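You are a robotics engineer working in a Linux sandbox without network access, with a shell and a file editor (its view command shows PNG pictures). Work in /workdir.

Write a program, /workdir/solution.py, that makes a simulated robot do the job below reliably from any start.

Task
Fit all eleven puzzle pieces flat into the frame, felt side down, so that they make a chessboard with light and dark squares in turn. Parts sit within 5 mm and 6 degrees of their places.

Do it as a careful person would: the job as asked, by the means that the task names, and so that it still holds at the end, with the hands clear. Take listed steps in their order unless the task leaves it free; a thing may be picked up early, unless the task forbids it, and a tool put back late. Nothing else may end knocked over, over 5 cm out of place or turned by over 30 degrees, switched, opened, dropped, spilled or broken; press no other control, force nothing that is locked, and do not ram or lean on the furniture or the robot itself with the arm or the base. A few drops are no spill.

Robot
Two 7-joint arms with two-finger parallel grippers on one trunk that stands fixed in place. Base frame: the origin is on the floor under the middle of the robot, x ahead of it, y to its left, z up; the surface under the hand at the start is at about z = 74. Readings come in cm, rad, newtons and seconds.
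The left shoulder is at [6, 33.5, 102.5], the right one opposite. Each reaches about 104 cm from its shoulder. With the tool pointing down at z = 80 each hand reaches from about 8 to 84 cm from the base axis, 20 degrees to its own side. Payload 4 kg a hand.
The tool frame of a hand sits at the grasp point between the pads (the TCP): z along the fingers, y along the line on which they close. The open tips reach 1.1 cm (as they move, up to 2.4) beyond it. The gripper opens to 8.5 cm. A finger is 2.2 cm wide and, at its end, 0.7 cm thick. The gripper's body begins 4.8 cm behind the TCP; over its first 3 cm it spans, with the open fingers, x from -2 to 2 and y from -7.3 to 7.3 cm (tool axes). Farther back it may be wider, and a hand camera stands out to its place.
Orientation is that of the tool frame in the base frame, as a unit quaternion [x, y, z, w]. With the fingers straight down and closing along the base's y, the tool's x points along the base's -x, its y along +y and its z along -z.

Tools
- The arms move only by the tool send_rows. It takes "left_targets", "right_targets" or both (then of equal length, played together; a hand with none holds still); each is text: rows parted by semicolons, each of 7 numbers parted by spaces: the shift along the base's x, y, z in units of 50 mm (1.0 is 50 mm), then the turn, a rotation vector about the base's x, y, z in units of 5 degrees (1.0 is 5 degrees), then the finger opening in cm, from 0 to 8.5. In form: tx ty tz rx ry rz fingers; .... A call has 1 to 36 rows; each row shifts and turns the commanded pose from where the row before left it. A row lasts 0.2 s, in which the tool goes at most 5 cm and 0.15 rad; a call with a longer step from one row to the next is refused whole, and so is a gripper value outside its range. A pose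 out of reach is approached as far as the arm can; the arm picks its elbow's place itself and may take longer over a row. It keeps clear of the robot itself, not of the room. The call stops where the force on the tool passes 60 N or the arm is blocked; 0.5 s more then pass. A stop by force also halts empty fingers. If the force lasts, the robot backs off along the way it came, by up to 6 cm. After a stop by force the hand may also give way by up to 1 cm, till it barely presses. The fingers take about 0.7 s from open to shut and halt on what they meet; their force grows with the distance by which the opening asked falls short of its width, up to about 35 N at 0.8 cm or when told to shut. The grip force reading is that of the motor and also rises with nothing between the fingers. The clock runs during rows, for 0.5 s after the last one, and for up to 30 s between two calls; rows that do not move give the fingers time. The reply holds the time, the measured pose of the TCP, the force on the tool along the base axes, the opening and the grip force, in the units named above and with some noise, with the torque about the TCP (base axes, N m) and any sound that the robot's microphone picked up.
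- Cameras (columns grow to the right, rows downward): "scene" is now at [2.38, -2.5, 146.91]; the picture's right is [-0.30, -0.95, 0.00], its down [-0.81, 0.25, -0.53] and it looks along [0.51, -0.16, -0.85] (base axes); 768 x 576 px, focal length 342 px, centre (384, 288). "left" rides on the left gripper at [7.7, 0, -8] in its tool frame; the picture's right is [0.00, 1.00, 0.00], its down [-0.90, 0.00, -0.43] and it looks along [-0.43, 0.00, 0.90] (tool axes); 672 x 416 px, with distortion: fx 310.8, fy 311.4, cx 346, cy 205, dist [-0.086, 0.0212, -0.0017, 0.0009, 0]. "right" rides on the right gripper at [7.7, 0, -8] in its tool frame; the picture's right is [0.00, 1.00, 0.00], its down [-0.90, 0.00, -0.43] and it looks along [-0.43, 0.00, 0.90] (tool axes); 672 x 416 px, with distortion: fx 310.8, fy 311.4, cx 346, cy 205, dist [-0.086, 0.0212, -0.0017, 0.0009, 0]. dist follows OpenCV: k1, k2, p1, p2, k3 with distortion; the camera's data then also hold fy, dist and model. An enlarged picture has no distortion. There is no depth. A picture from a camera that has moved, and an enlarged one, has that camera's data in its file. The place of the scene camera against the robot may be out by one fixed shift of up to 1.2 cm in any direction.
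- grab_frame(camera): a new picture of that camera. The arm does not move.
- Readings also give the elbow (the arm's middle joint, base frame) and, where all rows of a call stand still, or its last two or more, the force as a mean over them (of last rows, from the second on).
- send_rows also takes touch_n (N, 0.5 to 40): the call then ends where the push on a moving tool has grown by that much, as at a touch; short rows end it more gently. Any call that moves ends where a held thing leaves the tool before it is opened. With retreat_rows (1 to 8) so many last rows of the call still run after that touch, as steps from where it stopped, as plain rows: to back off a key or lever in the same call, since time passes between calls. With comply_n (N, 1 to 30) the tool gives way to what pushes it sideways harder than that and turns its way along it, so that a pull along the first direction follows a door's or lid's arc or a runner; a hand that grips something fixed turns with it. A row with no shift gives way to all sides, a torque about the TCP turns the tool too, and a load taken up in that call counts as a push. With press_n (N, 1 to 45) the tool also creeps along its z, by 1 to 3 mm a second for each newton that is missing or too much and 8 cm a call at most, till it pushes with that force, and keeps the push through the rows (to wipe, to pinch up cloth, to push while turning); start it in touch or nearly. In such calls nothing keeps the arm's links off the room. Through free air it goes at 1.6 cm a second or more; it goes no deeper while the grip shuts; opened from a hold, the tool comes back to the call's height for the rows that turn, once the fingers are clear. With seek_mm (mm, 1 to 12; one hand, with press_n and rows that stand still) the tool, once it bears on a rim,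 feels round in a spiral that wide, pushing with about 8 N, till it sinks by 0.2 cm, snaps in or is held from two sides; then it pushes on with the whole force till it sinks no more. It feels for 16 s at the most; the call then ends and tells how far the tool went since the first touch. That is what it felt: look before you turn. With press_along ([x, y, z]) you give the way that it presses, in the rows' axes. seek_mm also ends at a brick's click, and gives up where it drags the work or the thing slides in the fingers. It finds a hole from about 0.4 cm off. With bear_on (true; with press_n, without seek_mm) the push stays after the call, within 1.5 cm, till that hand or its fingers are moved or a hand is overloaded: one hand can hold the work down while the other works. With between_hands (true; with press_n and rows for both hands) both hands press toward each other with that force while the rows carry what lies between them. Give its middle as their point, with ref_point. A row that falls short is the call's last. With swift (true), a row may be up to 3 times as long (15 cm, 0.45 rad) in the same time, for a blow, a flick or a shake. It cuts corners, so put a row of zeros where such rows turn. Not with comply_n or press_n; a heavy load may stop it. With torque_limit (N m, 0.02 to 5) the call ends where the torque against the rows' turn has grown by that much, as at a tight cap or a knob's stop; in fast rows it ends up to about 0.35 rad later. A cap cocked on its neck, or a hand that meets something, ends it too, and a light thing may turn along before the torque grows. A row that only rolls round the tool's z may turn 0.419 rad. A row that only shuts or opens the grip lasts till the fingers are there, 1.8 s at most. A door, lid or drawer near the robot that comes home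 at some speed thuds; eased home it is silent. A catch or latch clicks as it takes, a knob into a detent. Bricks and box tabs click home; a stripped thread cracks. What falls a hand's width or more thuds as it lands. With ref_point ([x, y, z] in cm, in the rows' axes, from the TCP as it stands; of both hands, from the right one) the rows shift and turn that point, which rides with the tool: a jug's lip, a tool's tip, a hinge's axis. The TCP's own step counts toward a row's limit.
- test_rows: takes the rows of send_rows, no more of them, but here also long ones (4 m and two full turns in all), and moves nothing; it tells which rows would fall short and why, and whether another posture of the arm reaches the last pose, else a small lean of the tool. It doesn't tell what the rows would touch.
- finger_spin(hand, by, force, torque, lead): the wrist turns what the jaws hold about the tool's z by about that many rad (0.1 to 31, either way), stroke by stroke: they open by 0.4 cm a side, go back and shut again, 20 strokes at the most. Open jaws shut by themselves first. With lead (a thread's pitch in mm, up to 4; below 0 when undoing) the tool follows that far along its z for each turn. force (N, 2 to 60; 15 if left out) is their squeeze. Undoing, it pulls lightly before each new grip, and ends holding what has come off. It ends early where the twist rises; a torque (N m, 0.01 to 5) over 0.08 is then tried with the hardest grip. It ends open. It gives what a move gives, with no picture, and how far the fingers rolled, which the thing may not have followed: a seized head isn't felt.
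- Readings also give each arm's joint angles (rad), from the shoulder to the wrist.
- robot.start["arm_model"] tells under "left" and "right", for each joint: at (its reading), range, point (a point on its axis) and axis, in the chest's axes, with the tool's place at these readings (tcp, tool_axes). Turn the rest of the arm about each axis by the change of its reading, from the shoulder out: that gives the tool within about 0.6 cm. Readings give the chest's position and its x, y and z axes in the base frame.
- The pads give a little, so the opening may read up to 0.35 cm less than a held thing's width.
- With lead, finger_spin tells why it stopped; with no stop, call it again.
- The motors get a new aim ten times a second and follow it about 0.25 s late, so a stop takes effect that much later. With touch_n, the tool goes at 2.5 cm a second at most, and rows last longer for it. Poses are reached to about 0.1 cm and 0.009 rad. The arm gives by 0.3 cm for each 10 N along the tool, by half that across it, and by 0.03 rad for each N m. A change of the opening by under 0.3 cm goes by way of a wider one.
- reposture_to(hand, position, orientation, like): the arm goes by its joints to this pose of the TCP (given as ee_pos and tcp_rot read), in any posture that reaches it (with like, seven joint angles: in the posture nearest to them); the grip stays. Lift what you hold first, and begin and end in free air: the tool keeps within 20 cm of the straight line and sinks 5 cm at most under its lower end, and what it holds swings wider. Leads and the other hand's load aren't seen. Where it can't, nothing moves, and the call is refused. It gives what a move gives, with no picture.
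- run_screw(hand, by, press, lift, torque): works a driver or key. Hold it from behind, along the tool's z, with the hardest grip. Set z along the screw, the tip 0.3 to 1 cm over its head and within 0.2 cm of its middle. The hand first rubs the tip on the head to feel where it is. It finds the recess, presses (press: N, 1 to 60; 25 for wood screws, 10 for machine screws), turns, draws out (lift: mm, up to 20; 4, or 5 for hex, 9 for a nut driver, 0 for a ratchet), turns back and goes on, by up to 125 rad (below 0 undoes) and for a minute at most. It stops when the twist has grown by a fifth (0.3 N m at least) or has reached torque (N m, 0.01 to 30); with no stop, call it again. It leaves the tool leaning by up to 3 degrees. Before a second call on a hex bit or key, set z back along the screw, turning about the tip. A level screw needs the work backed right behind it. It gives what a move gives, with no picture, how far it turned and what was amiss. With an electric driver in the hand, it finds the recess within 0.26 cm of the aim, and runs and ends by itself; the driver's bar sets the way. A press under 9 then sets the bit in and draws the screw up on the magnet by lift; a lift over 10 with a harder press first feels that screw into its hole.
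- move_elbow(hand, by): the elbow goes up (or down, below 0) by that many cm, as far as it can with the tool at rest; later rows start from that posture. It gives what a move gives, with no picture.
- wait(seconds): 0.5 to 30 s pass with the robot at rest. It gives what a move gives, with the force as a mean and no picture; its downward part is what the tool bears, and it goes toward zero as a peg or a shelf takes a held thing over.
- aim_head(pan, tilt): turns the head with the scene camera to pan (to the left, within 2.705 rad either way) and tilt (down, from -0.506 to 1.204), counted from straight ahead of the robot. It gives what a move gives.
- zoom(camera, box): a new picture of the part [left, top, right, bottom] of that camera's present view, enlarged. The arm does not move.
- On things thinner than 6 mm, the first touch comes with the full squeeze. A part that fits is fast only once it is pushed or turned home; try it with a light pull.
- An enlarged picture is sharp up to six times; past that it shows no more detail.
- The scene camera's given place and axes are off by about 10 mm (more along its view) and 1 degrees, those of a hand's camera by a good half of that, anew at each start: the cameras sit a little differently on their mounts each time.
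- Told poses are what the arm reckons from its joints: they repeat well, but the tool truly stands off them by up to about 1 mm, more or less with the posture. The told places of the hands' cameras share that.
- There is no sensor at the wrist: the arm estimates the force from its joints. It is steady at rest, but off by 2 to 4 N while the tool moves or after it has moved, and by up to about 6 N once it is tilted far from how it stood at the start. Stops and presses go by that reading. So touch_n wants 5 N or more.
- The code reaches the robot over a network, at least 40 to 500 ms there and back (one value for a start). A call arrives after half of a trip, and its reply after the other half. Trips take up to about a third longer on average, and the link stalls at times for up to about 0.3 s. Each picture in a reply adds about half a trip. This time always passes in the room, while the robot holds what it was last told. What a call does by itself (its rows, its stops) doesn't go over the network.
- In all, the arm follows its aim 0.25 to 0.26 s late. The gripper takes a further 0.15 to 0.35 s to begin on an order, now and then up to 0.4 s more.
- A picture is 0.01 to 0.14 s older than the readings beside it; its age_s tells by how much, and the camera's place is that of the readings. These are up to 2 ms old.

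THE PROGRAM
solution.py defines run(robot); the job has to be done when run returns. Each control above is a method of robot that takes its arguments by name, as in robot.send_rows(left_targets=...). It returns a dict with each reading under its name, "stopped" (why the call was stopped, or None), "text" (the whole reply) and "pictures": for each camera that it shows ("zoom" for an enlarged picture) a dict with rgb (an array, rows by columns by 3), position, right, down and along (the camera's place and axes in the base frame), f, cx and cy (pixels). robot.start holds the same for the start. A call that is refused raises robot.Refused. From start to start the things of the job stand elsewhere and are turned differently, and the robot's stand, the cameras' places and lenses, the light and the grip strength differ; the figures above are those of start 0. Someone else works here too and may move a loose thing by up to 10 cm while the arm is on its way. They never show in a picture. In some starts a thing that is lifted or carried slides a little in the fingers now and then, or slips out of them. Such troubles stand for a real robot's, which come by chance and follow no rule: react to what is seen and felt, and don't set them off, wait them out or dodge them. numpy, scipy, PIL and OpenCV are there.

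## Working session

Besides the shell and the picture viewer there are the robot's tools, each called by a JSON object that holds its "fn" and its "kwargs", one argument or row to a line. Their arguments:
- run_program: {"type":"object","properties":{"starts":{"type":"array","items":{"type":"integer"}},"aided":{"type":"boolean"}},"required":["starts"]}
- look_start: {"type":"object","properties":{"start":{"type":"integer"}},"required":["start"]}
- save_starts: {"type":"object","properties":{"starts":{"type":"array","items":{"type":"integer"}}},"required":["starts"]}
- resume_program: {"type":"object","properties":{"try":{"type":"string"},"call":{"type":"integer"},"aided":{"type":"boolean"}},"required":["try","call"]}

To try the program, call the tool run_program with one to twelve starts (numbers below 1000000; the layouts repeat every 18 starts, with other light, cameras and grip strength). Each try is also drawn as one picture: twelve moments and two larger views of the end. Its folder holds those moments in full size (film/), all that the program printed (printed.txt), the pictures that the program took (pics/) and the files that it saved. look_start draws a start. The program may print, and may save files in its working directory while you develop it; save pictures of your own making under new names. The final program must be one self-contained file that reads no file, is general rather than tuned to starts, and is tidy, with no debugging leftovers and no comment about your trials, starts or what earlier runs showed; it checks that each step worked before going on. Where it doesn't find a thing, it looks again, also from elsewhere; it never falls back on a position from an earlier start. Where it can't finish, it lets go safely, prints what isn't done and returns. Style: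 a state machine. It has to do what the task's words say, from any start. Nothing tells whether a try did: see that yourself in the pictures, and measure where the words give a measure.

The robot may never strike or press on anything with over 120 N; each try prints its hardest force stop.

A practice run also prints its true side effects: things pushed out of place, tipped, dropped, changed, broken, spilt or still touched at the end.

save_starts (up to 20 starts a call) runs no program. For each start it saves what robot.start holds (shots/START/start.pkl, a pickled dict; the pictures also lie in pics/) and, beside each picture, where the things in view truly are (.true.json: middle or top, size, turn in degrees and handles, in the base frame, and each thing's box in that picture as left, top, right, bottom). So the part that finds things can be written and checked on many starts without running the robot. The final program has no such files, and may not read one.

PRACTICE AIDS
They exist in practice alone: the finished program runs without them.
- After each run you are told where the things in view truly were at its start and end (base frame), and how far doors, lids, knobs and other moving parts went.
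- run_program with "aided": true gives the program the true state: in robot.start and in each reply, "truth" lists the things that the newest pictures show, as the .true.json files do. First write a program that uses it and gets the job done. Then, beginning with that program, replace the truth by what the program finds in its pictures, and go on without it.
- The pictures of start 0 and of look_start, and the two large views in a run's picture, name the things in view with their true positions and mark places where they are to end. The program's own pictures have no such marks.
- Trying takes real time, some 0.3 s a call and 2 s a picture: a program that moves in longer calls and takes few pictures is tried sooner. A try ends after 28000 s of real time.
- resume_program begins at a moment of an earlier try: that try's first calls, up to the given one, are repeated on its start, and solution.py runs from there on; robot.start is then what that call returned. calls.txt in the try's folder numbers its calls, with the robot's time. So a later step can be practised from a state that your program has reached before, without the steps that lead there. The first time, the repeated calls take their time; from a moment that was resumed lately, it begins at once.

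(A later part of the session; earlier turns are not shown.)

```bash
cd /workdir && ls runs | tail -20 && cat dev/brief.sh && cat dev/tail.py && cat dev/lib.py && cat tmp/v3.py
```

```text
005_start16
005_start2
005_start5
005_start6
005_start7
005_start8
005_start9
006_start0
006_start6
007_start0
007_start2
007_start6
007_start9
008_start0
009_start19
009_start21
009_start22
009_start23
009_start25
009_start26
#!/bin/bash
# unusual events of runs
for r in "$@"; do echo "== $r"; grep -E "DROP|SEARCH->|APPROACH->(PLAN|SEARCH)|GRASP->S|INSERT->[^R]|ALIGN->[^I]|CARRY->S[^E]|SET_DOWN->|VERIFY->[^P]|False|NUDGE|nudged|!!|#|SWEEP|SURVEY->|CALIBRATE->|Trace|Error|INSPECT" /workdir/runs/$r/dev_log.txt | grep -v "^PLAN->APPROACH" | sed -E 's/ q \[.*//; s/the force on the tool changed.*/touch/; s/the held thing left.*/left/; s/calls //; s/ t[0-9]+ r[0-9]+//; s/^(INSPECT->\S+ \S+).*/\1/; s/ +/ /g' | grep -v "g 0.0 stopped" | cut -c1-140; done


# ===== development logging (not part of the final program) =====
import pickle as _pk, time as _time, traceback as _tb
np.set_printoptions(precision=2, suppress=True, linewidth=220)
_LOG = []
_F = []
def _log(*a):
    _F.append(' '.join(str(x) for x in a))
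class _Rec:
    def __init__(s, robot):
        s._r = robot; s.start = robot.start; s.Refused = robot.Refused; s.truth = robot.start.get('truth'); s.n = 0; s.last = robot.start
        _LOG.append(('start', {}, robot.start))
    def __getattr__(s, name):
        def call(**k):
            s.n += 1
            try:
                r = getattr(s._r, name)(**k)
            except s.Refused as e:
                _log('   !! refused', s.n, name, e); _LOG.append((name, k, 'REFUSED ' + str(e))); raise
            q = dict(r)
            q['pictures'] = {c: {**p, 'rgb': cv2.imencode('.png', np.asarray(p['rgb']))[1].tobytes()} for c, p in (r.get('pictures') or {}).items()}
            _LOG.append((name, k, q))
            if r.get('truth'): s.truth = r['truth']
            if 'left_ee_pos' in r: s.last = r
            extra = [l for l in r['text'].split('\n') if l.strip() and not l.startswith(('left_', 'right_', 'chest', 'head', 'clock')) and 'joints allow' not in l]
            if name == 'test_rows':
                if 'fall short' in r['text']: _log('   !! test', s.n, r['text'][:260])
            elif name in ('send_rows', 'reposture_to') and (r['stopped'] or extra):
                side = 'left' if 'left_targets' in k or k.get('hand') == 'left' else 'right'
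                _log('   #', s.n, name, 'z%.2f' % r[side + '_ee_pos'][2], 'F', r[side + '_contact_force'], 'g', r[side + '_grip_width'], str(r['stopped'])[:110], str(extra)[:200] if not r['stopped'] else str([e for e in extra if 'sound' in e.lower() or 'hear' in e.lower()]))
            return r
        return call
def _ps(p):
    return '(%.2f %.2f %.2f y%.1f s%.1f)' % (*p[:3, 3], yaw_of(p) / DEG, slope_of(p) / DEG)
def _off(w, i, p):
    o = w.puzzle.offset(i, p); return '[%+.2f %+.2f %+.1fd z%+.2f s%.1f]' % (o[0], o[1], o[2] / DEG, p[2, 3] - SEAT, slope_of(p) / DEG)
def _wrap(cls, name, after):
    f = getattr(cls, name)
    def g(self, *a, **k):
        r = f(self, *a, **k); after(self, r, *a, **k); return r
    setattr(cls, name, g)
def _truth(job, i):
    ts = [t for t in (job.robot.truth or []) if t['name'] == 'puzzle piece']
    p = job.world.poses().get(i)
    if not ts or p is None: return ''
    t = min(ts, key=lambda t: np.linalg.norm(np.array(t['centre'][:2]) - p[:2, 3]))
    return 'truth %s y%s t%s' % (t['centre'], t['yaw'], t['tilt'])
_T0 = _time.time()
def _state(name):
    f = getattr(Job, name)
    def g(self):
        n0 = self.robot.n
        r = f(self); w = self.world; x = ''
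        if name == 'plan' and r is State.APPROACH:
            m = self.move; x = 'piece %d %s w%.1f lean%.0f depth%.2f drop%.2f spot %s at %s' % (m.index, m.arm.side, m.grip.width, m.grip.lean / DEG, m.grip.depth, self.planner.drop(m), m.spot is not None and _ps(m.spot), _ps(w.loose[m.index]))
        elif name in ('approach', 'search', 'sweep', 'set_down') and self.index in w.poses(): x = _ps(w.poses()[self.index]) + ' ' + _truth(self, self.index)
        elif name == 'survey': x = 'frame %s missing %s' % (_ps(w.frame), w.missing())
        elif name == 'calibrate': x = 'table %.3f ' % w.table + ' '.join(str(untwist(a.mount) * [1, 1, 1, 57.3, 57.3, 57.3]) for a in self.arms)
        elif name == 'find_frame': x = _ps(w.frame) + ' head ' + str(untwist(self.head_mount) * [1, 1, 1, 57.3, 57.3, 57.3])
        elif name in ('verify', 'inspect'): x = ' '.join('%d:%+.2f,%+.2f,%+.1f' % (i, *(w.puzzle.offset(i, p) * [1, 1, 57.3])) for i, p in w.seated.items()) + ' ' + _truth(self, self.index)
        if name in ('approach', 'carry'):
            a = self.arm; x += ' q %s model %s' % (np.array(self.robot.last[a.side + '_joint angles']), np.array(a.posture(a.tool)))
        if r is State.NUDGE: x = 'piece %d' % self.index
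        if name == 'grasp': x = 'width %.2f' % self.arm.width
        _log('%s->%s calls %d-%d t%.0f r%.0f' % (name.upper(), r.name, n0 + 1, self.robot.n, self.robot.last['clock'], _time.time() - _T0), x)
        return r
    setattr(Job, name, g)
for _s in State:
    if _s is not State.DONE: _state(_s.name.lower())
_wrap(Job, 'see_both', lambda j, r: _log('   both', j.robot.n, r is not None and _off(j.world, j.index, r), 'inhand', untwist(j.move.grip.tool @ j.held) * [1, 1, 1, 57.3, 57.3, 57.3], 'board', j.board is not None and _ps(j.board)))
_wrap(World, 'file', lambda w, r, i, p: _log('   file', i, _off(w, i, p), i in w.seated))
_wrap(Puzzle, 'best_pose', lambda z, r, i, seated, alone=False: _log('   best', 'alone' if alone else 'all', z.offset(i, r[0]) * [1, 1, 57.3], 'gap %.3f' % r[1]))
_wrap(Planner, 'nudged', lambda z, r, i, p: _log('   nudged', i, _off(z.world, i, between(z.world.frame, p)), '->', _off(z.world, i, between(z.world.frame, r))))
_SNAP = []
_look = Arm.look
def _looking(a):
    v = _look(a); j = _JOB[0]; w = j.world
    _SNAP.append(dict(n=a.robot.n, side=a.side, mount=a.mount, tool=a.tool, solids=v.solids, table=w.table, frame=w.frame, loose=dict(w.loose), seated=dict(w.seated), index=j.index, held=j.held, gripped=j.gripped, last_seen=j.last_seen, grip=j.move and tuple(j.move.grip)))
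    return v
Arm.look = _looking
_JOB = []
_sm = solve_mount
def solve_mount(s, t):
    r = _sm(s, t); _log('   mount', len(s), untwist(r[0]) * [1, 1, 1, 57.3, 57.3, 57.3], _ps(r[1]), 'worst %.1f' % r[2]); return r
def run(robot):
    try:
        _JOB.append(Job(_Rec(robot))); _JOB[0].run()
    except Exception:
        _log(_tb.format_exc()); print(_tb.format_exc()[-500:])
    finally:
        open('dev_log.txt', 'w').write('\n'.join(_F) + '\n')
        _pk.dump(_LOG, open('dev_log.pkl', 'wb')); _pk.dump((_SNAP, _JOB[0].world.clutter.astype(np.float16), _JOB[0].world.table_top), open('dev_snap.pkl', 'wb'))
import glob,pickle,json,time,sys
exec(''.join(open(f).read() for f in sorted(glob.glob('/workdir/src/[a-y]_*.py'))))
np.set_printoptions(precision=3,suppress=True,linewidth=200)
def draw(view,fits,scale=1):
    im=cv2.resize(view.rgb[...,::-1].astype(np.uint8),None,fx=scale,fy=scale,interpolation=cv2.INTER_CUBIC)
    for pose,edges,marks in fits:
        for p in view.project(place(pose,edges[:,:3])): cv2.circle(im,tuple(np.rint((p+.5)*scale-.5).astype(int)),1,(0,0,255),-1)
        for p in marks.pixels: cv2.circle(im,tuple(np.rint((p+.5)*scale-.5).astype(int)),1,(0,255,0),-1)
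    return im
def load_log(run):
    L=pickle.load(open(f'/workdir/runs/{run}/dev_log.pkl','rb'))
    for name,k,r in L[1:]:
        if isinstance(r,dict):
            for p in r['pictures'].values(): p['rgb']=cv2.imdecode(np.frombuffer(p['rgb'],np.uint8),cv2.IMREAD_UNCHANGED)
    return L
def hand_view(L,n,mount=np.eye(4)):
    side=L[n][1]['camera']
    r=next(x[2] for x in L[n::-1] if isinstance(x[2],dict) and side+'_ee_pos' in x[2] and (x[0]=='start' or side+'_targets' in x[1] or x[1].get('hand')==side))
    tool=make_pose(Rotation.from_quat(r[side+'_tcp_rot']).as_matrix(),r[side+'_ee_pos'])
    v=View(L[n][2]['pictures']['zoom'],mount,[hand_boxes(tool,r[side+'_grip_width'])]); v.tool=tool
    return v
def sheet(ims,path,cols=2):
    h,w=ims[0].shape[:2]; ims=[cv2.resize(i,(w,h)) for i in ims]
    ims=ims+[np.zeros_like(ims[0])]*(-len(ims)%cols)
    cv2.imwrite(path,np.vstack([np.hstack(ims[i:i+cols]) for i in range(0,len(ims),cols)]))
def mnt(v): return twist(np.array(v)*[1,1,1,DEG,DEG,DEG])
def zooms(L,a=0,b=10**6): return [n for n,x in enumerate(L) if a<=n<=b and x[0]=='zoom' and x[1]['camera']!='scene']
def load_snap(run):
    S,clutter,top=pickle.load(open(f'/workdir/runs/{run}/dev_snap.pkl','rb'))
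    return {s['n']:s for s in S},clutter.astype(np.float32),top
def restore(W,L,s):
    W.table,W.frame,W.loose,W.seated=s['table'],s['frame'],dict(s['loose']),dict(s['seated'])
    v=View(L[s['n']][2]['pictures']['zoom'],s['mount'],s['solids']); v.tool=s['tool']; return v
def overlay(v,items,scale=2,gain=1.3):
    im=cv2.resize(np.clip(v.rgb[...,::-1]*gain,0,255).astype(np.uint8),None,fx=scale,fy=scale,interpolation=cv2.INTER_CUBIC)
    for pts,col in items:
        px=pts if pts.shape[1]==2 else v.project(pts)
        for p in px:
            if abs(p).max()<5000: cv2.circle(im,tuple(np.rint((p+.5)*scale-.5).astype(int)),1,col,-1)
    return im
exec(open('/workdir/dev/lib.py').read())
run=sys.argv[1]; L=load_log(run); S,_,_=load_snap(run); W=World(); ims=[]
for n in map(int,sys.argv[2:]):
    s=S[n]; v=restore(W,L,s); piece=s['tool']@s['held'] if s['held'] is not None else s['last_seen']; sh=W.shapes[s['index']]
    b=W.see_board(v,[(piece,sh.boxes)])
    rim=FRAME_EDGES[~hidden(place(W.frame,FRAME_EDGES[:,:3]),v.eye,W.solids())]
    f=fit_pose(v,b,rim,NEARBY,(0.2,0.1),[(piece,sh.boxes)]); print(n,b[:3,3],f.support,len(f.marks.points),f.spread)
    inner=np.array([(nx*FRAME_IN-ny*t,ny*FRAME_IN+nx*t,RIM) for nx,ny in SIDES for t in np.linspace(-8,8,33)])
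    items=[(place(b,visible_edges(v,b,rim,[])[:,:3]),(0,0,255)),(f.marks.pixels,(0,255,0)),(place(b,inner),(255,255,0)),(place(piece,sh.edges[:,:3]),(255,0,255))]
    items+=[(place(b@p,W.shapes[i].light_edges[:,:3]),(255,128,0)) for i,p in W.seated.items()]
    ims.append(overlay(v,items))
sheet(ims,'tmp/a.png',1)
```

```bash
cd /workdir && sed -n 1,140p runs/009_start21/dev_log.txt | cut -c1-220 | sed -n 40,140p
```

```text
   best all [0.   0.01 0.04] gap -0.066
INSERT->RELEASE calls 113-116 t166 r232 
RELEASE->VERIFY calls 117-118 t169 r235 
   file 10 [-0.07 -0.02 -0.2d z+0.27 s0.5] True
VERIFY->PLAN calls 119-119 t169 r236 0:+0.05,-0.30,+0.3 10:-0.07,-0.02,-0.2 
   best alone [-0.07 -0.16 -0.77] gap 0.124
PLAN->APPROACH calls 120-119 t169 r236 piece 7 right w5.9 lean0 depth0.78 drop0.00 spot False at (47.72 -34.58 75.81 y160.3 s0.0)
APPROACH->GRASP calls 120-125 t178 r246 (47.73 -34.48 75.82 y160.4 s0.0)  q [-0.48  0.7  -0.67  1.9   0.62  0.76  0.68] model [43.07  0.64  1.23]
GRASP->CARRY calls 126-132 t188 r258 width 5.95
CARRY->ALIGN calls 133-134 t191 r264  q [ 0.37  0.79 -0.28  1.54  0.27  0.84 -0.81] model [53.28  0.82 -0.61]
   both 135 [-0.16 -0.36 +0.1d z+2.62 s0.4] inhand [ 0.01  0.04 -0.04  0.03 -0.05  0.14] board (52.94 -11.16 74.03 y86.8 s0.3)
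   best alone [-0.07 -0.16 -0.77] gap 0.124
   both 139 [-0.14 -0.18 -0.4d z+2.22 s0.4] inhand [-0.    0.01 -0.06  0.05 -0.05 -0.02] board (52.95 -11.15 74.02 y86.7 s0.2)
   best alone [-0.07 -0.16 -0.77] gap 0.124
ALIGN->INSERT calls 135-142 t199 r281 
   # 143 send_rows z79.64 F [0.2, -0.4, 0.4] g 5.95 stopped in row 6 (right hand): the force on the tool changed by as much as was asked; the commanded pose now l []
   both 144 [-0.06 -0.13 -0.7d z+1.84 s0.3] inhand [ 0.04  0.04 -0.04  0.1  -0.09  0.09] board (52.95 -11.14 74.02 y86.7 s0.1)
INSERT->ALIGN calls 143-145 t202 r288 
   both 146 [-0.08 -0.10 -0.8d z+2.69 s0.4] inhand [ 0.03  0.05 -0.03  0.08 -0.11  0.05] board (52.93 -11.14 74.02 y86.7 s0.1)
   best alone [-0.07 -0.16 -0.77] gap 0.124
ALIGN->INSERT calls 146-148 t205 r293 
   # 149 send_rows z79.56 F [0.2, 0.0, 2.0] g 5.92 stopped in row 8 (right hand): the force on the tool changed by as much as was asked; the commanded pose now l []
   both 150 [-0.10 -0.21 -1.0d z+1.80 s0.9] inhand [ 0.    0.02 -0.    0.94 -0.02 -0.15] board (52.94 -11.13 74.02 y86.7 s0.1)
INSERT->ALIGN calls 149-151 t209 r302 
   both 152 [-0.10 -0.15 -1.0d z+2.67 s0.8] inhand [ 0.01  0.02 -0.    1.01 -0.06 -0.17] board (52.94 -11.13 74.02 y86.7 s0.0)
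   best alone [-0.07 -0.16 -0.77] gap 0.124
ALIGN->INSERT calls 152-155 t212 r309 
   # 156 send_rows z79.46 F [-0.9, 0.7, 1.6] g 5.92 stopped in row 10 (right hand): the force on the tool changed by as much as was asked; the commanded pose now  []
   both 157 [-0.00 -0.20 -0.5d z+1.72 s4.5] inhand [ 0.01  0.02  0.    5.92  0.25 -0.1 ] board (52.96 -11.14 74.00 y86.7 s0.0)
INSERT->ALIGN calls 156-158 t216 r318 
   both 159 [+0.01 +0.06 -0.5d z+2.68 s4.5] inhand [ 0.05  0.02  0.02  5.99  0.32 -0.11] board (52.93 -11.10 74.00 y86.7 s0.0)
   best alone [-0.07 -0.16 -0.77] gap 0.124
   both 162 [-0.16 -0.24 -1.0d z+2.14 s0.2] inhand [ 0.02  0.    0.01  5.99  0.43 -0.11] board (52.94 -11.12 74.00 y86.7 s0.1)
   best alone [-0.07 -0.16 -0.77] gap 0.124
ALIGN->INSERT calls 159-165 t223 r331 
   both 167 [-0.06 -0.33 -1.3d z+0.19 s0.7] inhand [ 0.01 -0.03 -0.01  6.01  0.44 -0.06] board (52.93 -11.18 73.97 y87.0 s0.4)
   best all [ 0.01 -0.22  0.04] gap -0.067
INSERT->RELEASE calls 166-169 t230 r345 
RELEASE->VERIFY calls 170-171 t233 r350 
   file 7 [-0.00 -0.22 +0.5d z-0.06 s0.9] True
VERIFY->PLAN calls 172-172 t233 r351 0:+0.04,-0.28,+0.8 10:-0.14,-0.29,-0.3 7:-0.00,-0.22,+0.5 
   best alone [-0.08 -0.35  0.5 ] gap 0.212
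PLAN->APPROACH calls 173-172 t233 r352 piece 4 left w3.9 lean0 depth1.35 drop0.00 spot False at (35.27 -27.41 75.81 y1.9 s0.0)
APPROACH->GRASP calls 173-178 t242 r362 (35.33 -27.39 75.81 y2.1 s0.0)  q [ 1.04  1.09 -0.21  0.82  0.19  1.25  0.34] model [67.93  1.26 -0.42]
GRASP->CARRY calls 179-185 t253 r373 width 3.96
CARRY->ALIGN calls 186-187 t256 r378  q [ 0.74  0.99  0.1   1.05 -0.08  1.11 -0.59] model [64.2   1.11  0.66]
   both 188 [+0.07 +0.40 +0.8d z+2.27 s3.8] inhand [-0.09  0.1  -0.55 -3.58 -0.17  0.61] board (53.19 -11.33 73.86 y87.0 s1.0)
   best alone [-0.08 -0.35  0.5 ] gap 0.212
   both 192 [-0.17 -0.30 +0.5d z+2.23 s0.5] inhand [-0.09  0.11 -0.56 -3.64 -0.26  0.82] board (53.15 -11.32 73.85 y86.9 s0.7)
   best alone [-0.08 -0.35  0.5 ] gap 0.212
ALIGN->INSERT calls 188-195 t264 r392 
   both 197 [-0.19 -0.41 +0.1d z+0.21 s0.7] inhand [-0.12  0.08 -0.55 -3.27 -0.23  0.55] board (53.14 -11.32 73.83 y87.0 s0.4)
   best all [-0.02  0.01  0.46] gap 0.008
INSERT->RELEASE calls 196-199 t272 r407 
RELEASE->VERIFY calls 200-201 t275 r410 
   file 4 [-0.05 +0.00 +0.2d z+0.20 s0.7] True
VERIFY->PLAN calls 202-202 t275 r412 0:-0.02,+0.01,+0.7 10:-0.24,+0.08,+0.0 7:-0.08,+0.12,+0.7 4:-0.05,+0.00,+0.2 
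   best alone [-0.04  0.   -0.1 ] gap 0.097
PLAN->APPROACH calls 203-202 t275 r412 piece 3 left w1.9 lean0 depth0.78 drop0.00 spot False at (48.81 24.31 75.81 y-14.1 s0.0)
APPROACH->GRASP calls 203-206 t279 r418 (48.93 23.86 75.81 y-14.0 s0.0)  q [-0.02  0.65 -0.37  1.82  0.34  0.73  1.27] model [45.83  0.7  -1.56]
GRASP->CARRY calls 207-213 t290 r431 width 1.96
CARRY->ALIGN calls 214-215 t293 r436  q [ 0.66  1.02  0.12  0.95 -0.1   1.16 -0.5 ] model [65.83  1.17  0.57]
   both 216 [-0.10 +0.29 +0.1d z+2.76 s0.4] inhand [-0.17  0.19  0.02  0.1  -0.07  0.78] board (53.23 -11.39 73.84 y87.4 s0.5)
   best alone [-0.04  0.   -0.1 ] gap 0.098
   both 220 [-0.07 +0.04 +0.1d z+2.17 s0.7] inhand [-0.18  0.23  0.02  0.04 -0.1   0.8 ] board (53.20 -11.37 73.83 y87.2 s0.4)
   best alone [-0.04  0.   -0.1 ] gap 0.098
ALIGN->INSERT calls 216-223 t301 r448 
   both 225 [+0.06 -0.05 -0.1d z+0.13 s0.4] inhand [-0.11  0.2   0.01 -0.03 -0.09  0.79] board (53.23 -11.42 73.83 y87.5 s0.3)
   best all [0.   0.02 0.12] gap 0.001
INSERT->RELEASE calls 224-227 t308 r460 
RELEASE->VERIFY calls 228-229 t311 r464 
   file 3 [-0.13 +0.16 +0.4d z-0.07 s0.8] True
VERIFY->PLAN calls 230-230 t311 r465 0:-0.02,+0.10,+0.6 10:-0.18,+0.11,-0.3 7:-0.04,+0.12,+0.1 4:-0.05,+0.00,+0.2 3:-0.13,+0.16,+0.4 
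   best alone [-0.1   0.03 -0.43] gap 0.035
PLAN->APPROACH calls 231-230 t311 r465 piece 2 right w3.9 lean0 depth0.78 drop0.00 spot False at (66.79 -28.69 75.81 y106.0 s0.0)
APPROACH->GRASP calls 231-236 t320 r476 (66.81 -28.76 75.82 y106.2 s0.0)  q [-0.18  0.99 -0.51  1.13  0.47  1.12  1.52] model [62.09  1.07  1.79]
GRASP->CARRY calls 237-243 t331 r489 width 3.96
CARRY->ALIGN calls 244-245 t334 r494  q [ 0.18  0.91 -0.4   1.31  0.38  1.    0.88] model [58.5   0.96  1.13]
   both 246 [-0.05 +0.09 +0.7d z+2.65 s0.2] inhand [ 0.04  0.04  0.   -0.31 -0.01  0.03] board (53.22 -11.17 74.01 y86.9 s0.2)
   best alone [-0.13  0.08 -0.38] gap 0.074
ALIGN->INSERT calls 246-249 t338 r501 
   both 251 [-0.15 +0.08 -0.5d z+0.08 s0.4] inhand [ 0.04  0.05  0.01 -0.22 -0.05  0.02] board (53.19 -11.18 74.01 y87.0 s0.2)
   best all [-0.08  0.02  0.39] gap 0.018
INSERT->RELEASE calls 250-253 t345 r514 
RELEASE->VERIFY calls 254-255 t348 r519 
   file 2 [-0.03 +0.01 +0.4d z+0.09 s0.7] True
VERIFY->PLAN calls 256-256 t348 r520 0:-0.03,+0.03,+0.4 10:-0.22,+0.10,-0.0 7:-0.07,+0.13,+0.4 4:-0.08,+0.14,+0.5 3:-0.06,+0.12,+0.8 2:-0.03,+0.01,+0.4 
   best alone [-0.21  0.11  0.41] gap 0.216
PLAN->APPROACH calls 257-256 t348 r520 piece 5 left w3.9 lean0 depth1.35 drop0.00 spot False at (36.33 -16.84 75.81 y30.3 s0.0)
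APPROACH->GRASP calls 257-262 t358 r536 (36.36 -16.84 75.81 y30.3 s0.0)  q [ 0.84  0.9  -0.42  1.31  0.38  1.01  1.29] model [58.74  0.97 -1.56]
GRASP->CARRY calls 263-269 t369 r551 width 3.93
CARRY->ALIGN calls 270-271 t372 r556  q [ 0.7   1.07 -0.18  0.9   0.16  1.19  0.78] model [66.68  1.2  -0.86]
   both 272 [+0.31 +0.02 +0.0d z+2.74 s5.3] inhand [ 0.17  0.08 -0.11  0.19 -5.3   0.35] board (53.21 -11.26 73.84 y87.0 s0.5)
   best alone [-0.21  0.11  0.41] gap 0.216
   both 276 [-0.15 +0.09 +0.4d z+2.05 s4.4] inhand [ 0.2   0.11 -0.18  0.32 -1.02  0.6 ] board (53.17 -11.28 73.82 y87.0 s0.5)
   best alone [-0.13  0.12  0.23] gap 0.213
ALIGN->INSERT calls 272-279 t379 r572 
   both 281 [-0.13 +0.07 -0.0d z+0.21 s0.3] inhand [ 0.19  0.1  -0.15  0.32 -1.27  0.6 ] board (53.18 -11.26 73.85 y87.0 s0.5)
   best all [-0.02  0.01 -0.06] gap 0.010
INSERT->RELEASE calls 280-283 t386 r587 
RELEASE->VERIFY calls 284-285 t389 r591 
```

```bash
cd /workdir && sed -n 1,42p runs/009_start21/dev_log.txt | cut -c1-200; python tmp/v3.py 009_start21 144 188
```

```text
START->SURVEY calls 1-2 t26 r39 
SURVEY->CALIBRATE calls 3-8 t27 r49 frame (52.41 -11.11 74.00 y-3.7 s0.0) missing []
   mount 5 [-0.88 -0.04 -0.28 -0.11 -0.    0.04] (36.40 -16.83 75.80 y30.2 s0.0) worst 1.4
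   # 27 send_rows z78.17 F [0.0, 0.8, 0.9] g 0.0 stopped in row 20 (left hand): the force on the tool changed by as much as was asked; the commanded pose now l []
   mount 5 [-0.88 -0.05 -0.25 -0.11  0.    0.04] (36.39 -16.83 75.77 y30.2 s0.0) worst 1.4
CALIBRATE->CALIBRATE calls 9-28 t55 r83 table 73.970 [-0.88 -0.05 -0.25 -0.11  0.    0.04] [0. 0. 0. 0. 0. 0.]
   mount 5 [ 0.53 -0.08  0.44 -0.39 -0.21 -0.22] (66.83 -28.70 75.77 y106.0 s0.0) worst 0.9
   # 49 send_rows z78.26 F [-0.3, 0.6, 0.6] g 0.0 stopped in row 21 (right hand): the force on the tool changed by as much as was asked; the commanded pose now  []
   mount 5 [ 0.52 -0.05  0.35 -0.39 -0.22 -0.18] (66.84 -28.69 75.86 y106.0 s0.0) worst 0.8
CALIBRATE->FIND_FRAME calls 29-50 t85 r122 table 74.015 [-0.88 -0.05 -0.25 -0.11  0.    0.04] [ 0.52 -0.05  0.35 -0.39 -0.22 -0.18]
FIND_FRAME->SURVEY calls 51-53 t88 r126 (53.29 -11.17 74.02 y-3.3 s0.0) head [-0.18 -0.3   0.3   0.34  0.07 -0.6 ]
SURVEY->PLAN calls 54-61 t93 r138 frame (53.29 -11.17 74.02 y86.7 s0.0) missing []
   best alone [ 0.12  0.12 -0.02] gap 0.215
PLAN->APPROACH calls 62-61 t93 r139 piece 0 right w3.9 lean0 depth0.78 drop0.00 spot False at (50.82 -25.60 75.81 y82.5 s0.0)
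APPROACH->GRASP calls 62-65 t98 r145 (50.85 -25.55 75.82 y82.6 s0.0)  q [-0.16  0.71 -0.5   1.75  0.45  0.8  -0.69] model [47.5   0.74 -0.31]
GRASP->CARRY calls 66-72 t109 r154 width 3.93
CARRY->ALIGN calls 73-74 t111 r157  q [ 0.02  0.86 -0.49  1.46  0.46  0.94 -0.7 ] model [54.99  0.88 -0.36]
   both 75 [+0.01 -0.11 +0.1d z+2.71 s0.3] inhand [ 0.06  0.03 -0.01  0.15 -0.1   0.35] board (53.14 -11.20 73.97 y86.8 s0.1)
   best alone [ 0.12  0.12 -0.02] gap 0.215
   both 79 [+0.13 +0.12 +0.2d z+2.21 s0.3] inhand [ 0.07  0.01 -0.01  0.1  -0.08  0.37] board (53.20 -11.19 73.97 y86.8 s0.0)
   best alone [ 0.12  0.12 -0.02] gap 0.215
ALIGN->INSERT calls 75-82 t118 r169 
   both 84 [+0.09 +0.08 -0.1d z+0.18 s0.2] inhand [ 0.04  0.02  0.01  0.17 -0.1   0.26] board (53.14 -11.19 73.97 y86.9 s0.0)
   best all [0. 0. 0.] gap 0.100
INSERT->RELEASE calls 83-86 t125 r179 
RELEASE->VERIFY calls 87-88 t129 r183 
   file 0 [+0.05 -0.30 +0.3d z+0.22 s0.8] True
VERIFY->PLAN calls 89-89 t129 r185 0:+0.05,-0.30,+0.3 
   best alone [-0.12 -0.12  0.02] gap 0.215
PLAN->APPROACH calls 90-89 t129 r185 piece 10 left w3.9 lean0 depth0.78 drop0.00 spot False at (59.51 7.43 75.81 y-29.2 s0.0)
APPROACH->GRASP calls 90-95 t136 r194 (59.61 7.15 75.81 y-29.3 s0.0)  q [ 0.38  0.87 -0.11  1.28  0.1   0.99  0.  ] model [59.38  1.   -0.06]
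GRASP->CARRY calls 96-102 t147 r204 width 3.96
CARRY->ALIGN calls 103-104 t151 r211  q [ 1.    0.89  0.42  1.32 -0.39  1.01 -2.02] model [58.96  0.97  2.3 ]
   both 105 [+0.18 +0.46 -0.2d z+2.85 s0.3] inhand [-0.06 -0.02 -0.03  0.3  -0.39  0.03] board (53.28 -11.40 73.74 y86.9 s0.3)
   best alone [-0.12 -0.12  0.02] gap 0.215
   both 109 [-0.11 -0.11 -0.2d z+2.12 s0.2] inhand [-0.07  0.03 -0.03  0.31 -0.43  0.13] board (53.25 -11.40 73.74 y86.9 s0.2)
   best alone [-0.12 -0.12  0.02] gap 0.215
ALIGN->INSERT calls 105-112 t158 r222 
   both 114 [-0.18 -0.18 +0.2d z+0.22 s0.2] inhand [-0.06 -0.02 -0.04  0.21 -0.43  0.26] board (53.28 -11.40 73.75 y86.8 s0.2)
   best all [0.   0.01 0.04] gap -0.066
INSERT->RELEASE calls 113-116 t166 r232 
RELEASE->VERIFY calls 117-118 t169 r235 
144 [ 52.947 -11.135  74.022] 0.9782608695652174 45 [0.006 0.1   0.004 0.    0.    0.001]
188 [ 53.191 -11.326  73.862] 1.0 92 [0.007 0.005 0.004 0.    0.    0.001]
```

View /workdir/tmp/a.png

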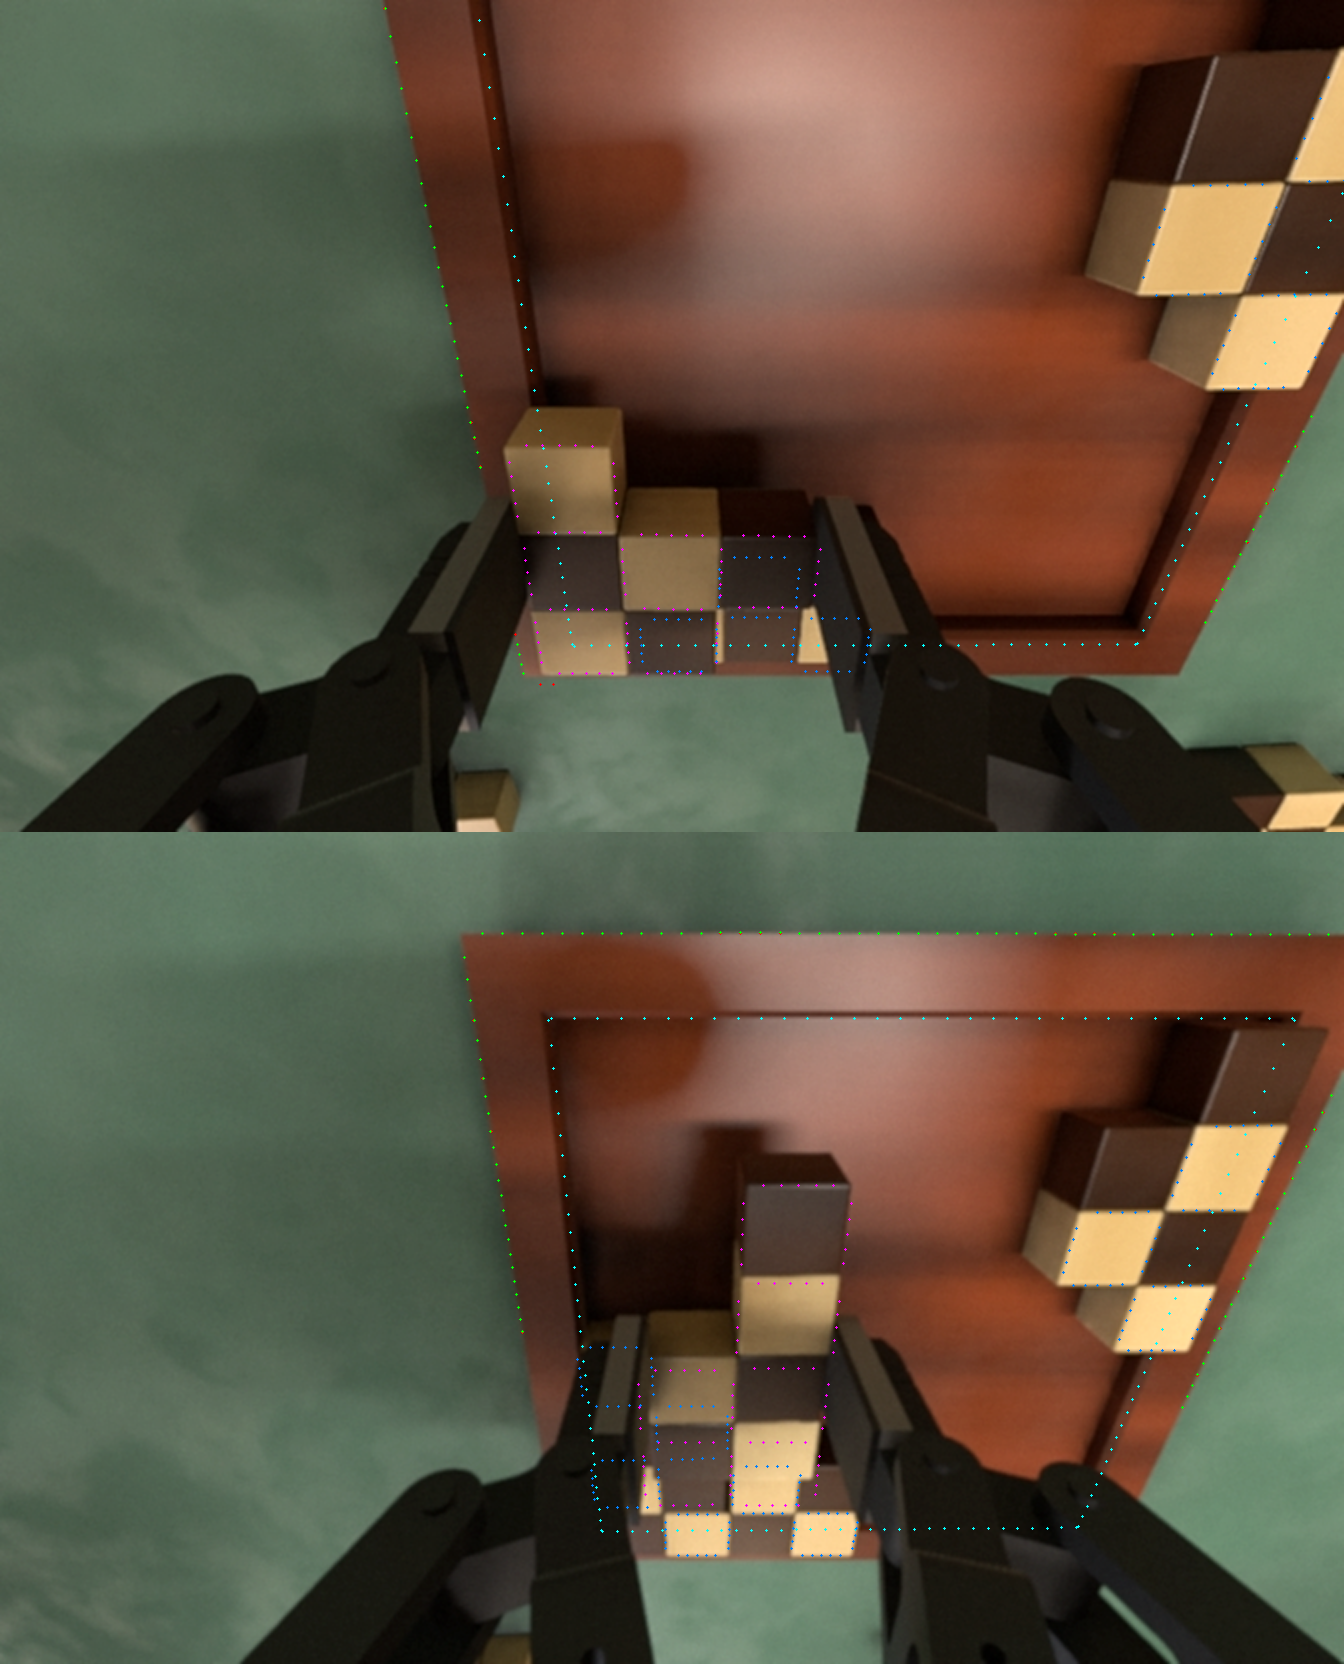

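```bash
cd /workdir && python tmp/v3.py 009_start21 84 89
```

```text
84 [ 53.139 -11.194  73.968] 0.8888888888888888 48 [0.013 0.007 0.005 0.    0.    0.002]
89 [ 52.927 -11.175  73.891] 0.9130434782608695 105 [0.007 0.008 0.004 0.    0.    0.001]
```

View /workdir/tmp/a.png

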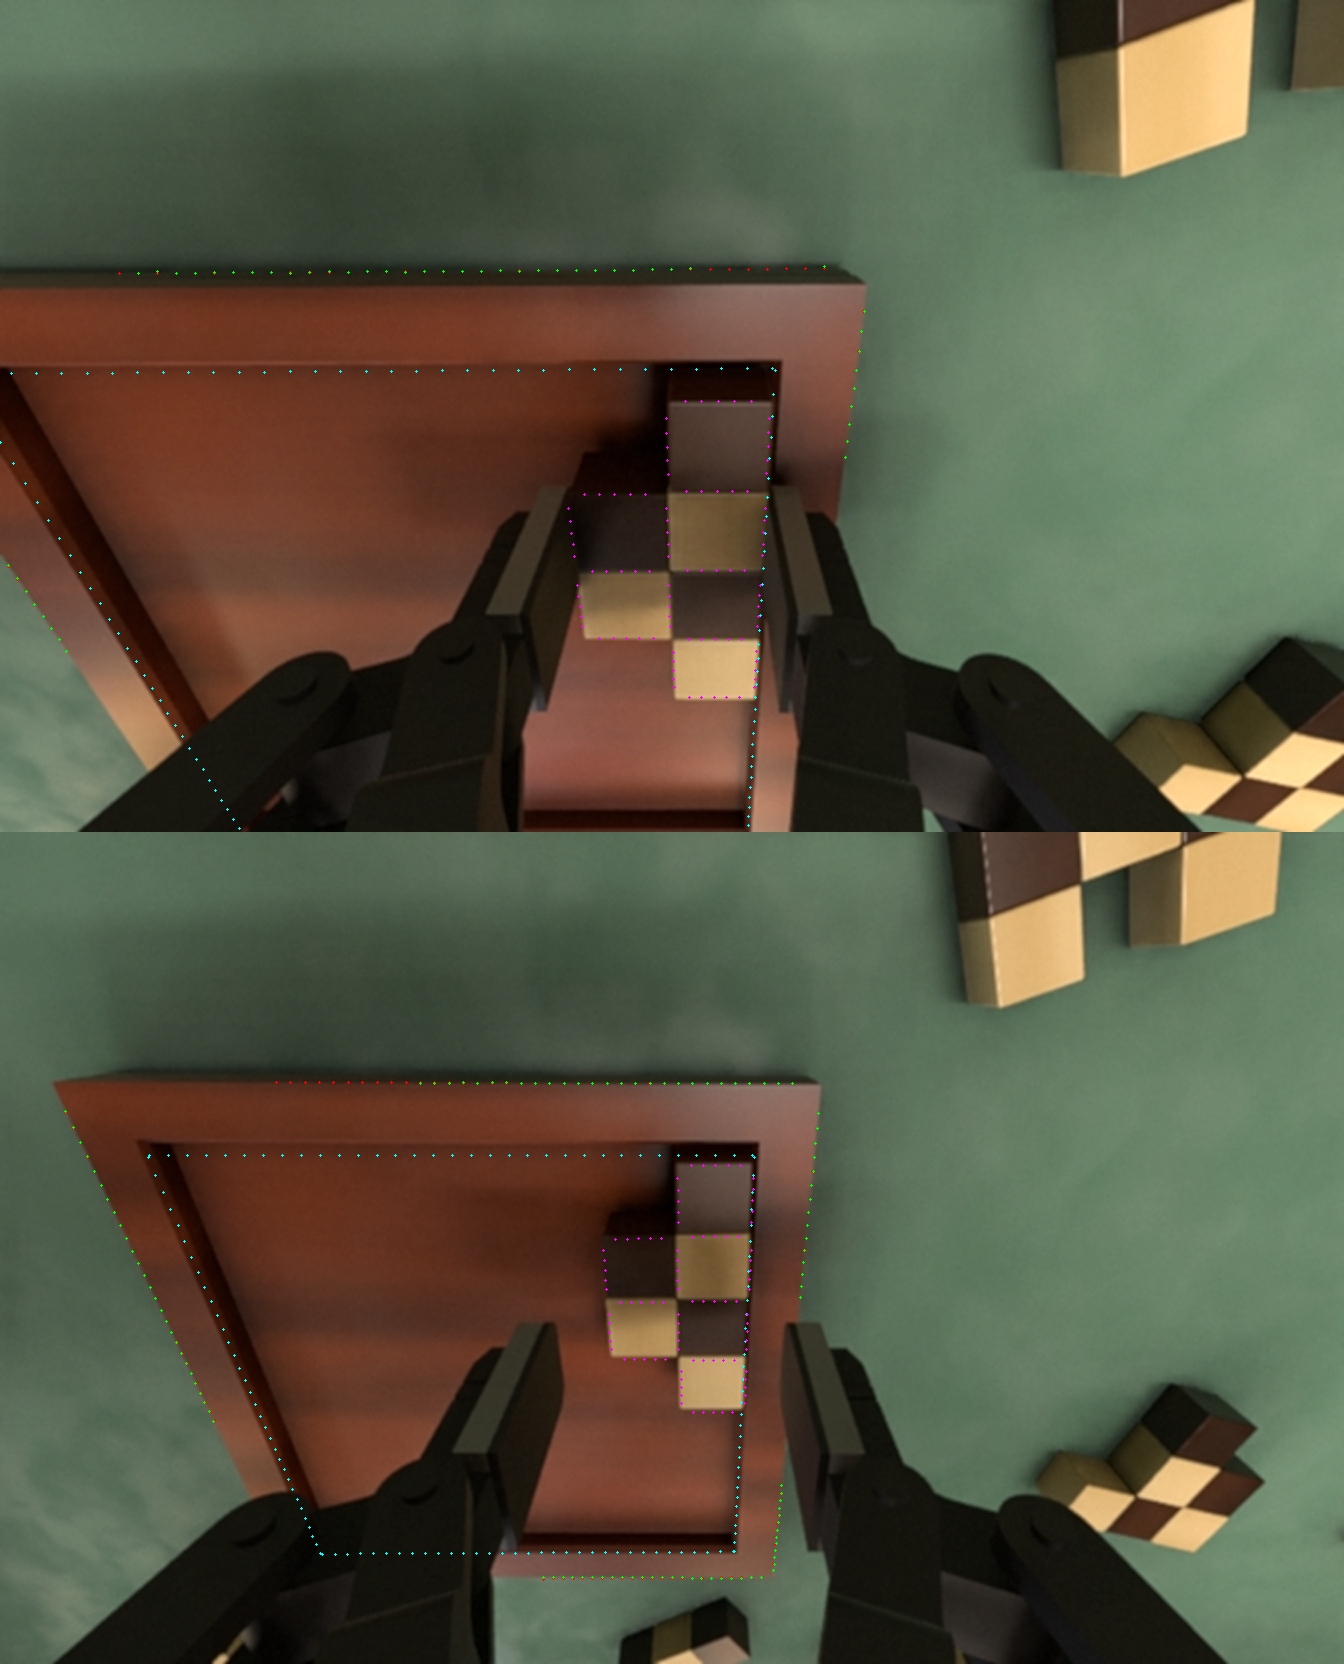

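```bash
cd /workdir && cat dev/t_board.py; for r in 19 21 22 23 25 26; do echo "== $r"; grep -E "^INSPECT" runs/009_start$r/dev_log.txt | cut -c1-260; awk '/PLAN->APPROACH/{p=$7; d=$12} /best alone/{g=$NF} /INSERT->/{printf "%s(%s,%s)%s ", p, g, d, ($1 ~ /RELEASE/)?"":"X"}' runs/009_start$r/dev_log.txt; echo; done; ls runs/009_start21
```

```text
exec(open('/workdir/dev/lib.py').read()); exec(open('/workdir/dev/cases.py').read())
W=World(); P=W.puzzle
for run in sys.argv[1:]:
    L=load_log(run); M,fr=mounts(run); W.table=fr[2,3]; rows=[]
    for c in cases(run,L,P):
        v=hand_view(L,c['n'],M[c['side']]); W.frame=fr; W.seated=dict(c['seated'])
        if c['kind']=='both': sol=[(v.tool@np.linalg.inv(c['grip'].tool),P.shapes[c['index']].boxes)]
        else: sol=[(fr@P.slots[c['index']],P.shapes[c['index']].boxes)]
        b=W.see_board(v,sol)
        if b is None: print(c['n'],'NONE'); continue
        d=untwist(between(fr,b))*[1,1,1,57.3,57.3,57.3]; rows.append(d)
        if abs(d[:3]).max()>0.15 or abs(d[3:]).max()>0.55: print(c['n'],c['side'],d)
    rows=np.array(rows); print(run,len(rows),'mean',rows.mean(0),'sd',rows.std(0)); del L
== 19
INSPECT->DONE calls 452-454 t607 r861 0:-0.07,+0.00,-0.0 10:+0.05,+0.05,+0.3 3:+0.05,-0.00,-0.4 2:+0.06,+0.02,-0.0 4:+0.01,-0.02,+0.5 7:+0.06,-0.03,+0.6 1:-0.07,-0.07,+0.4 9:+0.07,+0.01,-0.1 8:+0.11,-0.01,-0.9 5:+0.02,-0.00,+0.0 6:-0.05,+0.05,-1.2 
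0(0.215,drop0.00) 10(0.215,drop0.00) 3(0.215,drop0.00) 2(0.062,drop0.00) 4(0.092,drop0.00) 7(0.047,drop0.00) 5(0.209,drop0.00) 1(-0.077,drop0.00)X 1(-0.036,drop0.00) 9(0.028,drop0.00) 8(0.044,drop0.00) 6(-0.091,drop0.90)X 6(-0.091,drop0.90)X 6(-0.018,drop0.90) 
== 21
INSPECT->DONE calls 461-463 t624 r885 0:-0.02,+0.05,+0.0 10:+0.09,+0.09,+0.2 7:+0.08,+0.14,+0.0 4:+0.08,+0.15,+0.0 3:+0.06,+0.17,+1.8 2:+0.13,+0.00,+0.3 5:+0.10,-0.05,-0.1 1:+0.01,-0.04,+0.3 9:+0.15,-0.02,+0.0 8:+0.00,+0.08,+0.1 6:+0.10,+0.04,-1.5 
0(0.215,drop0.00) 10(0.215,drop0.00) 7(0.124,drop0.00)X 7(0.124,drop0.00)X 7(0.124,drop0.00)X 7(0.124,drop0.00) 4(0.212,drop0.00) 3(0.098,drop0.00) 2(0.074,drop0.00) 5(0.213,drop0.00) 1(0.051,drop0.05) 9(0.093,drop0.00) 8(0.019,drop0.00) 6(-0.044,drop0.90)X 6(-0.038,drop0.90)X 6(-0.052,drop0.90)X 6(-0.073,drop0.90)X 6(-0.056,drop0.90)X 6(-0.064,drop0.90) 
== 22
INSPECT->DONE calls 375-377 t497 r734 10:-0.00,-0.05,-0.4 7:-0.00,-0.07,+0.1 4:+0.03,-0.05,-0.2 9:+0.03,-0.00,+0.5 8:-0.01,+0.06,+0.1 3:+0.02,-0.04,+0.1 6:+0.00,-0.04,-0.2 0:-0.04,-0.03,+0.1 1:-0.06,-0.04,-0.6 2:-0.04,-0.03,-0.2 5:-0.01,-0.02,+0.0 
10(0.215,drop0.00) 7(0.097,drop0.00) 4(0.214,drop0.00) 9(0.214,drop0.00) 8(0.057,drop0.00) 3(0.051,drop0.00) 6(0.064,drop0.00) 0(0.010,drop0.00) 1(0.048,drop0.00) 2(0.043,drop0.05) 5(0.063,drop0.90) 
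== 23
INSPECT->DONE calls 373-375 t498 r726 0:-0.04,-0.02,+0.3 1:-0.03,-0.06,-0.0 2:-0.05,-0.01,+0.2 10:-0.00,+0.06,+0.2 5:-0.03,-0.03,+0.2 4:-0.06,+0.05,+0.3 7:-0.00,+0.05,+0.4 9:+0.04,+0.07,-0.2 3:-0.10,+0.09,+0.6 8:-0.07,+0.08,+0.3 6:-0.03,+0.10,-0.5 
0(0.215,drop0.00) 1(0.060,drop0.00) 2(0.082,drop0.00) 10(0.215,drop0.00) 5(0.215,drop0.00) 4(0.071,drop0.00) 7(0.071,drop0.00) 9(0.068,drop0.00) 3(0.101,drop0.90) 8(0.060,drop0.00) 6(0.033,drop0.90) 
== 25
INSPECT->DONE calls 362-364 t534 r741 0:-0.03,+0.01,+0.4 1:-0.04,-0.02,-0.0 3:+0.04,+0.01,-0.2 2:-0.03,+0.02,+0.4 10:-0.04,+0.02,+0.1 7:-0.04,+0.04,+0.3 9:-0.01,+0.02,-0.4 8:-0.03,+0.04,-0.2 5:-0.04,+0.00,+0.0 4:-0.03,+0.07,+0.0 6:-0.03,+0.04,+0.0 
0(0.215,drop0.00) 1(0.121,drop0.00) 3(0.215,drop0.00) 2(0.046,drop0.00) 10(0.215,drop0.00) 7(0.057,drop0.00) 9(0.208,drop0.00) 8(0.052,drop0.00) 5(0.034,drop0.00) 4(0.090,drop0.90) 6(0.035,drop0.90) 
== 26
INSPECT->DONE calls 386-388 t531 r764 0:-0.03,+0.02,-0.1 8:+0.04,+0.04,-0.2 10:-0.03,+0.03,+0.1 7:-0.02,-0.00,+0.8 4:+0.00,+0.02,+0.0 3:+0.08,+0.03,+0.0 2:-0.02,-0.02,+0.7 5:+0.02,+0.01,-0.3 6:-0.01,+0.01,-0.1 1:-0.03,+0.01,-0.2 9:-0.04,+0.05,-0.4 
0(0.215,drop0.00) 8(0.220,drop0.00) 10(0.215,drop0.00) 7(0.077,drop0.22) 4(0.213,drop0.00) 3(0.077,drop0.00) 2(0.079,drop0.00) 5(0.214,drop0.00) 6(0.075,drop0.05) 1(0.093,drop0.90) 9(0.049,drop0.90) 
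calls.txt
dev_log.pkl
dev_log.txt
dev_snap.pkl
film
film.png
pics
printed.txt
solution.py
```

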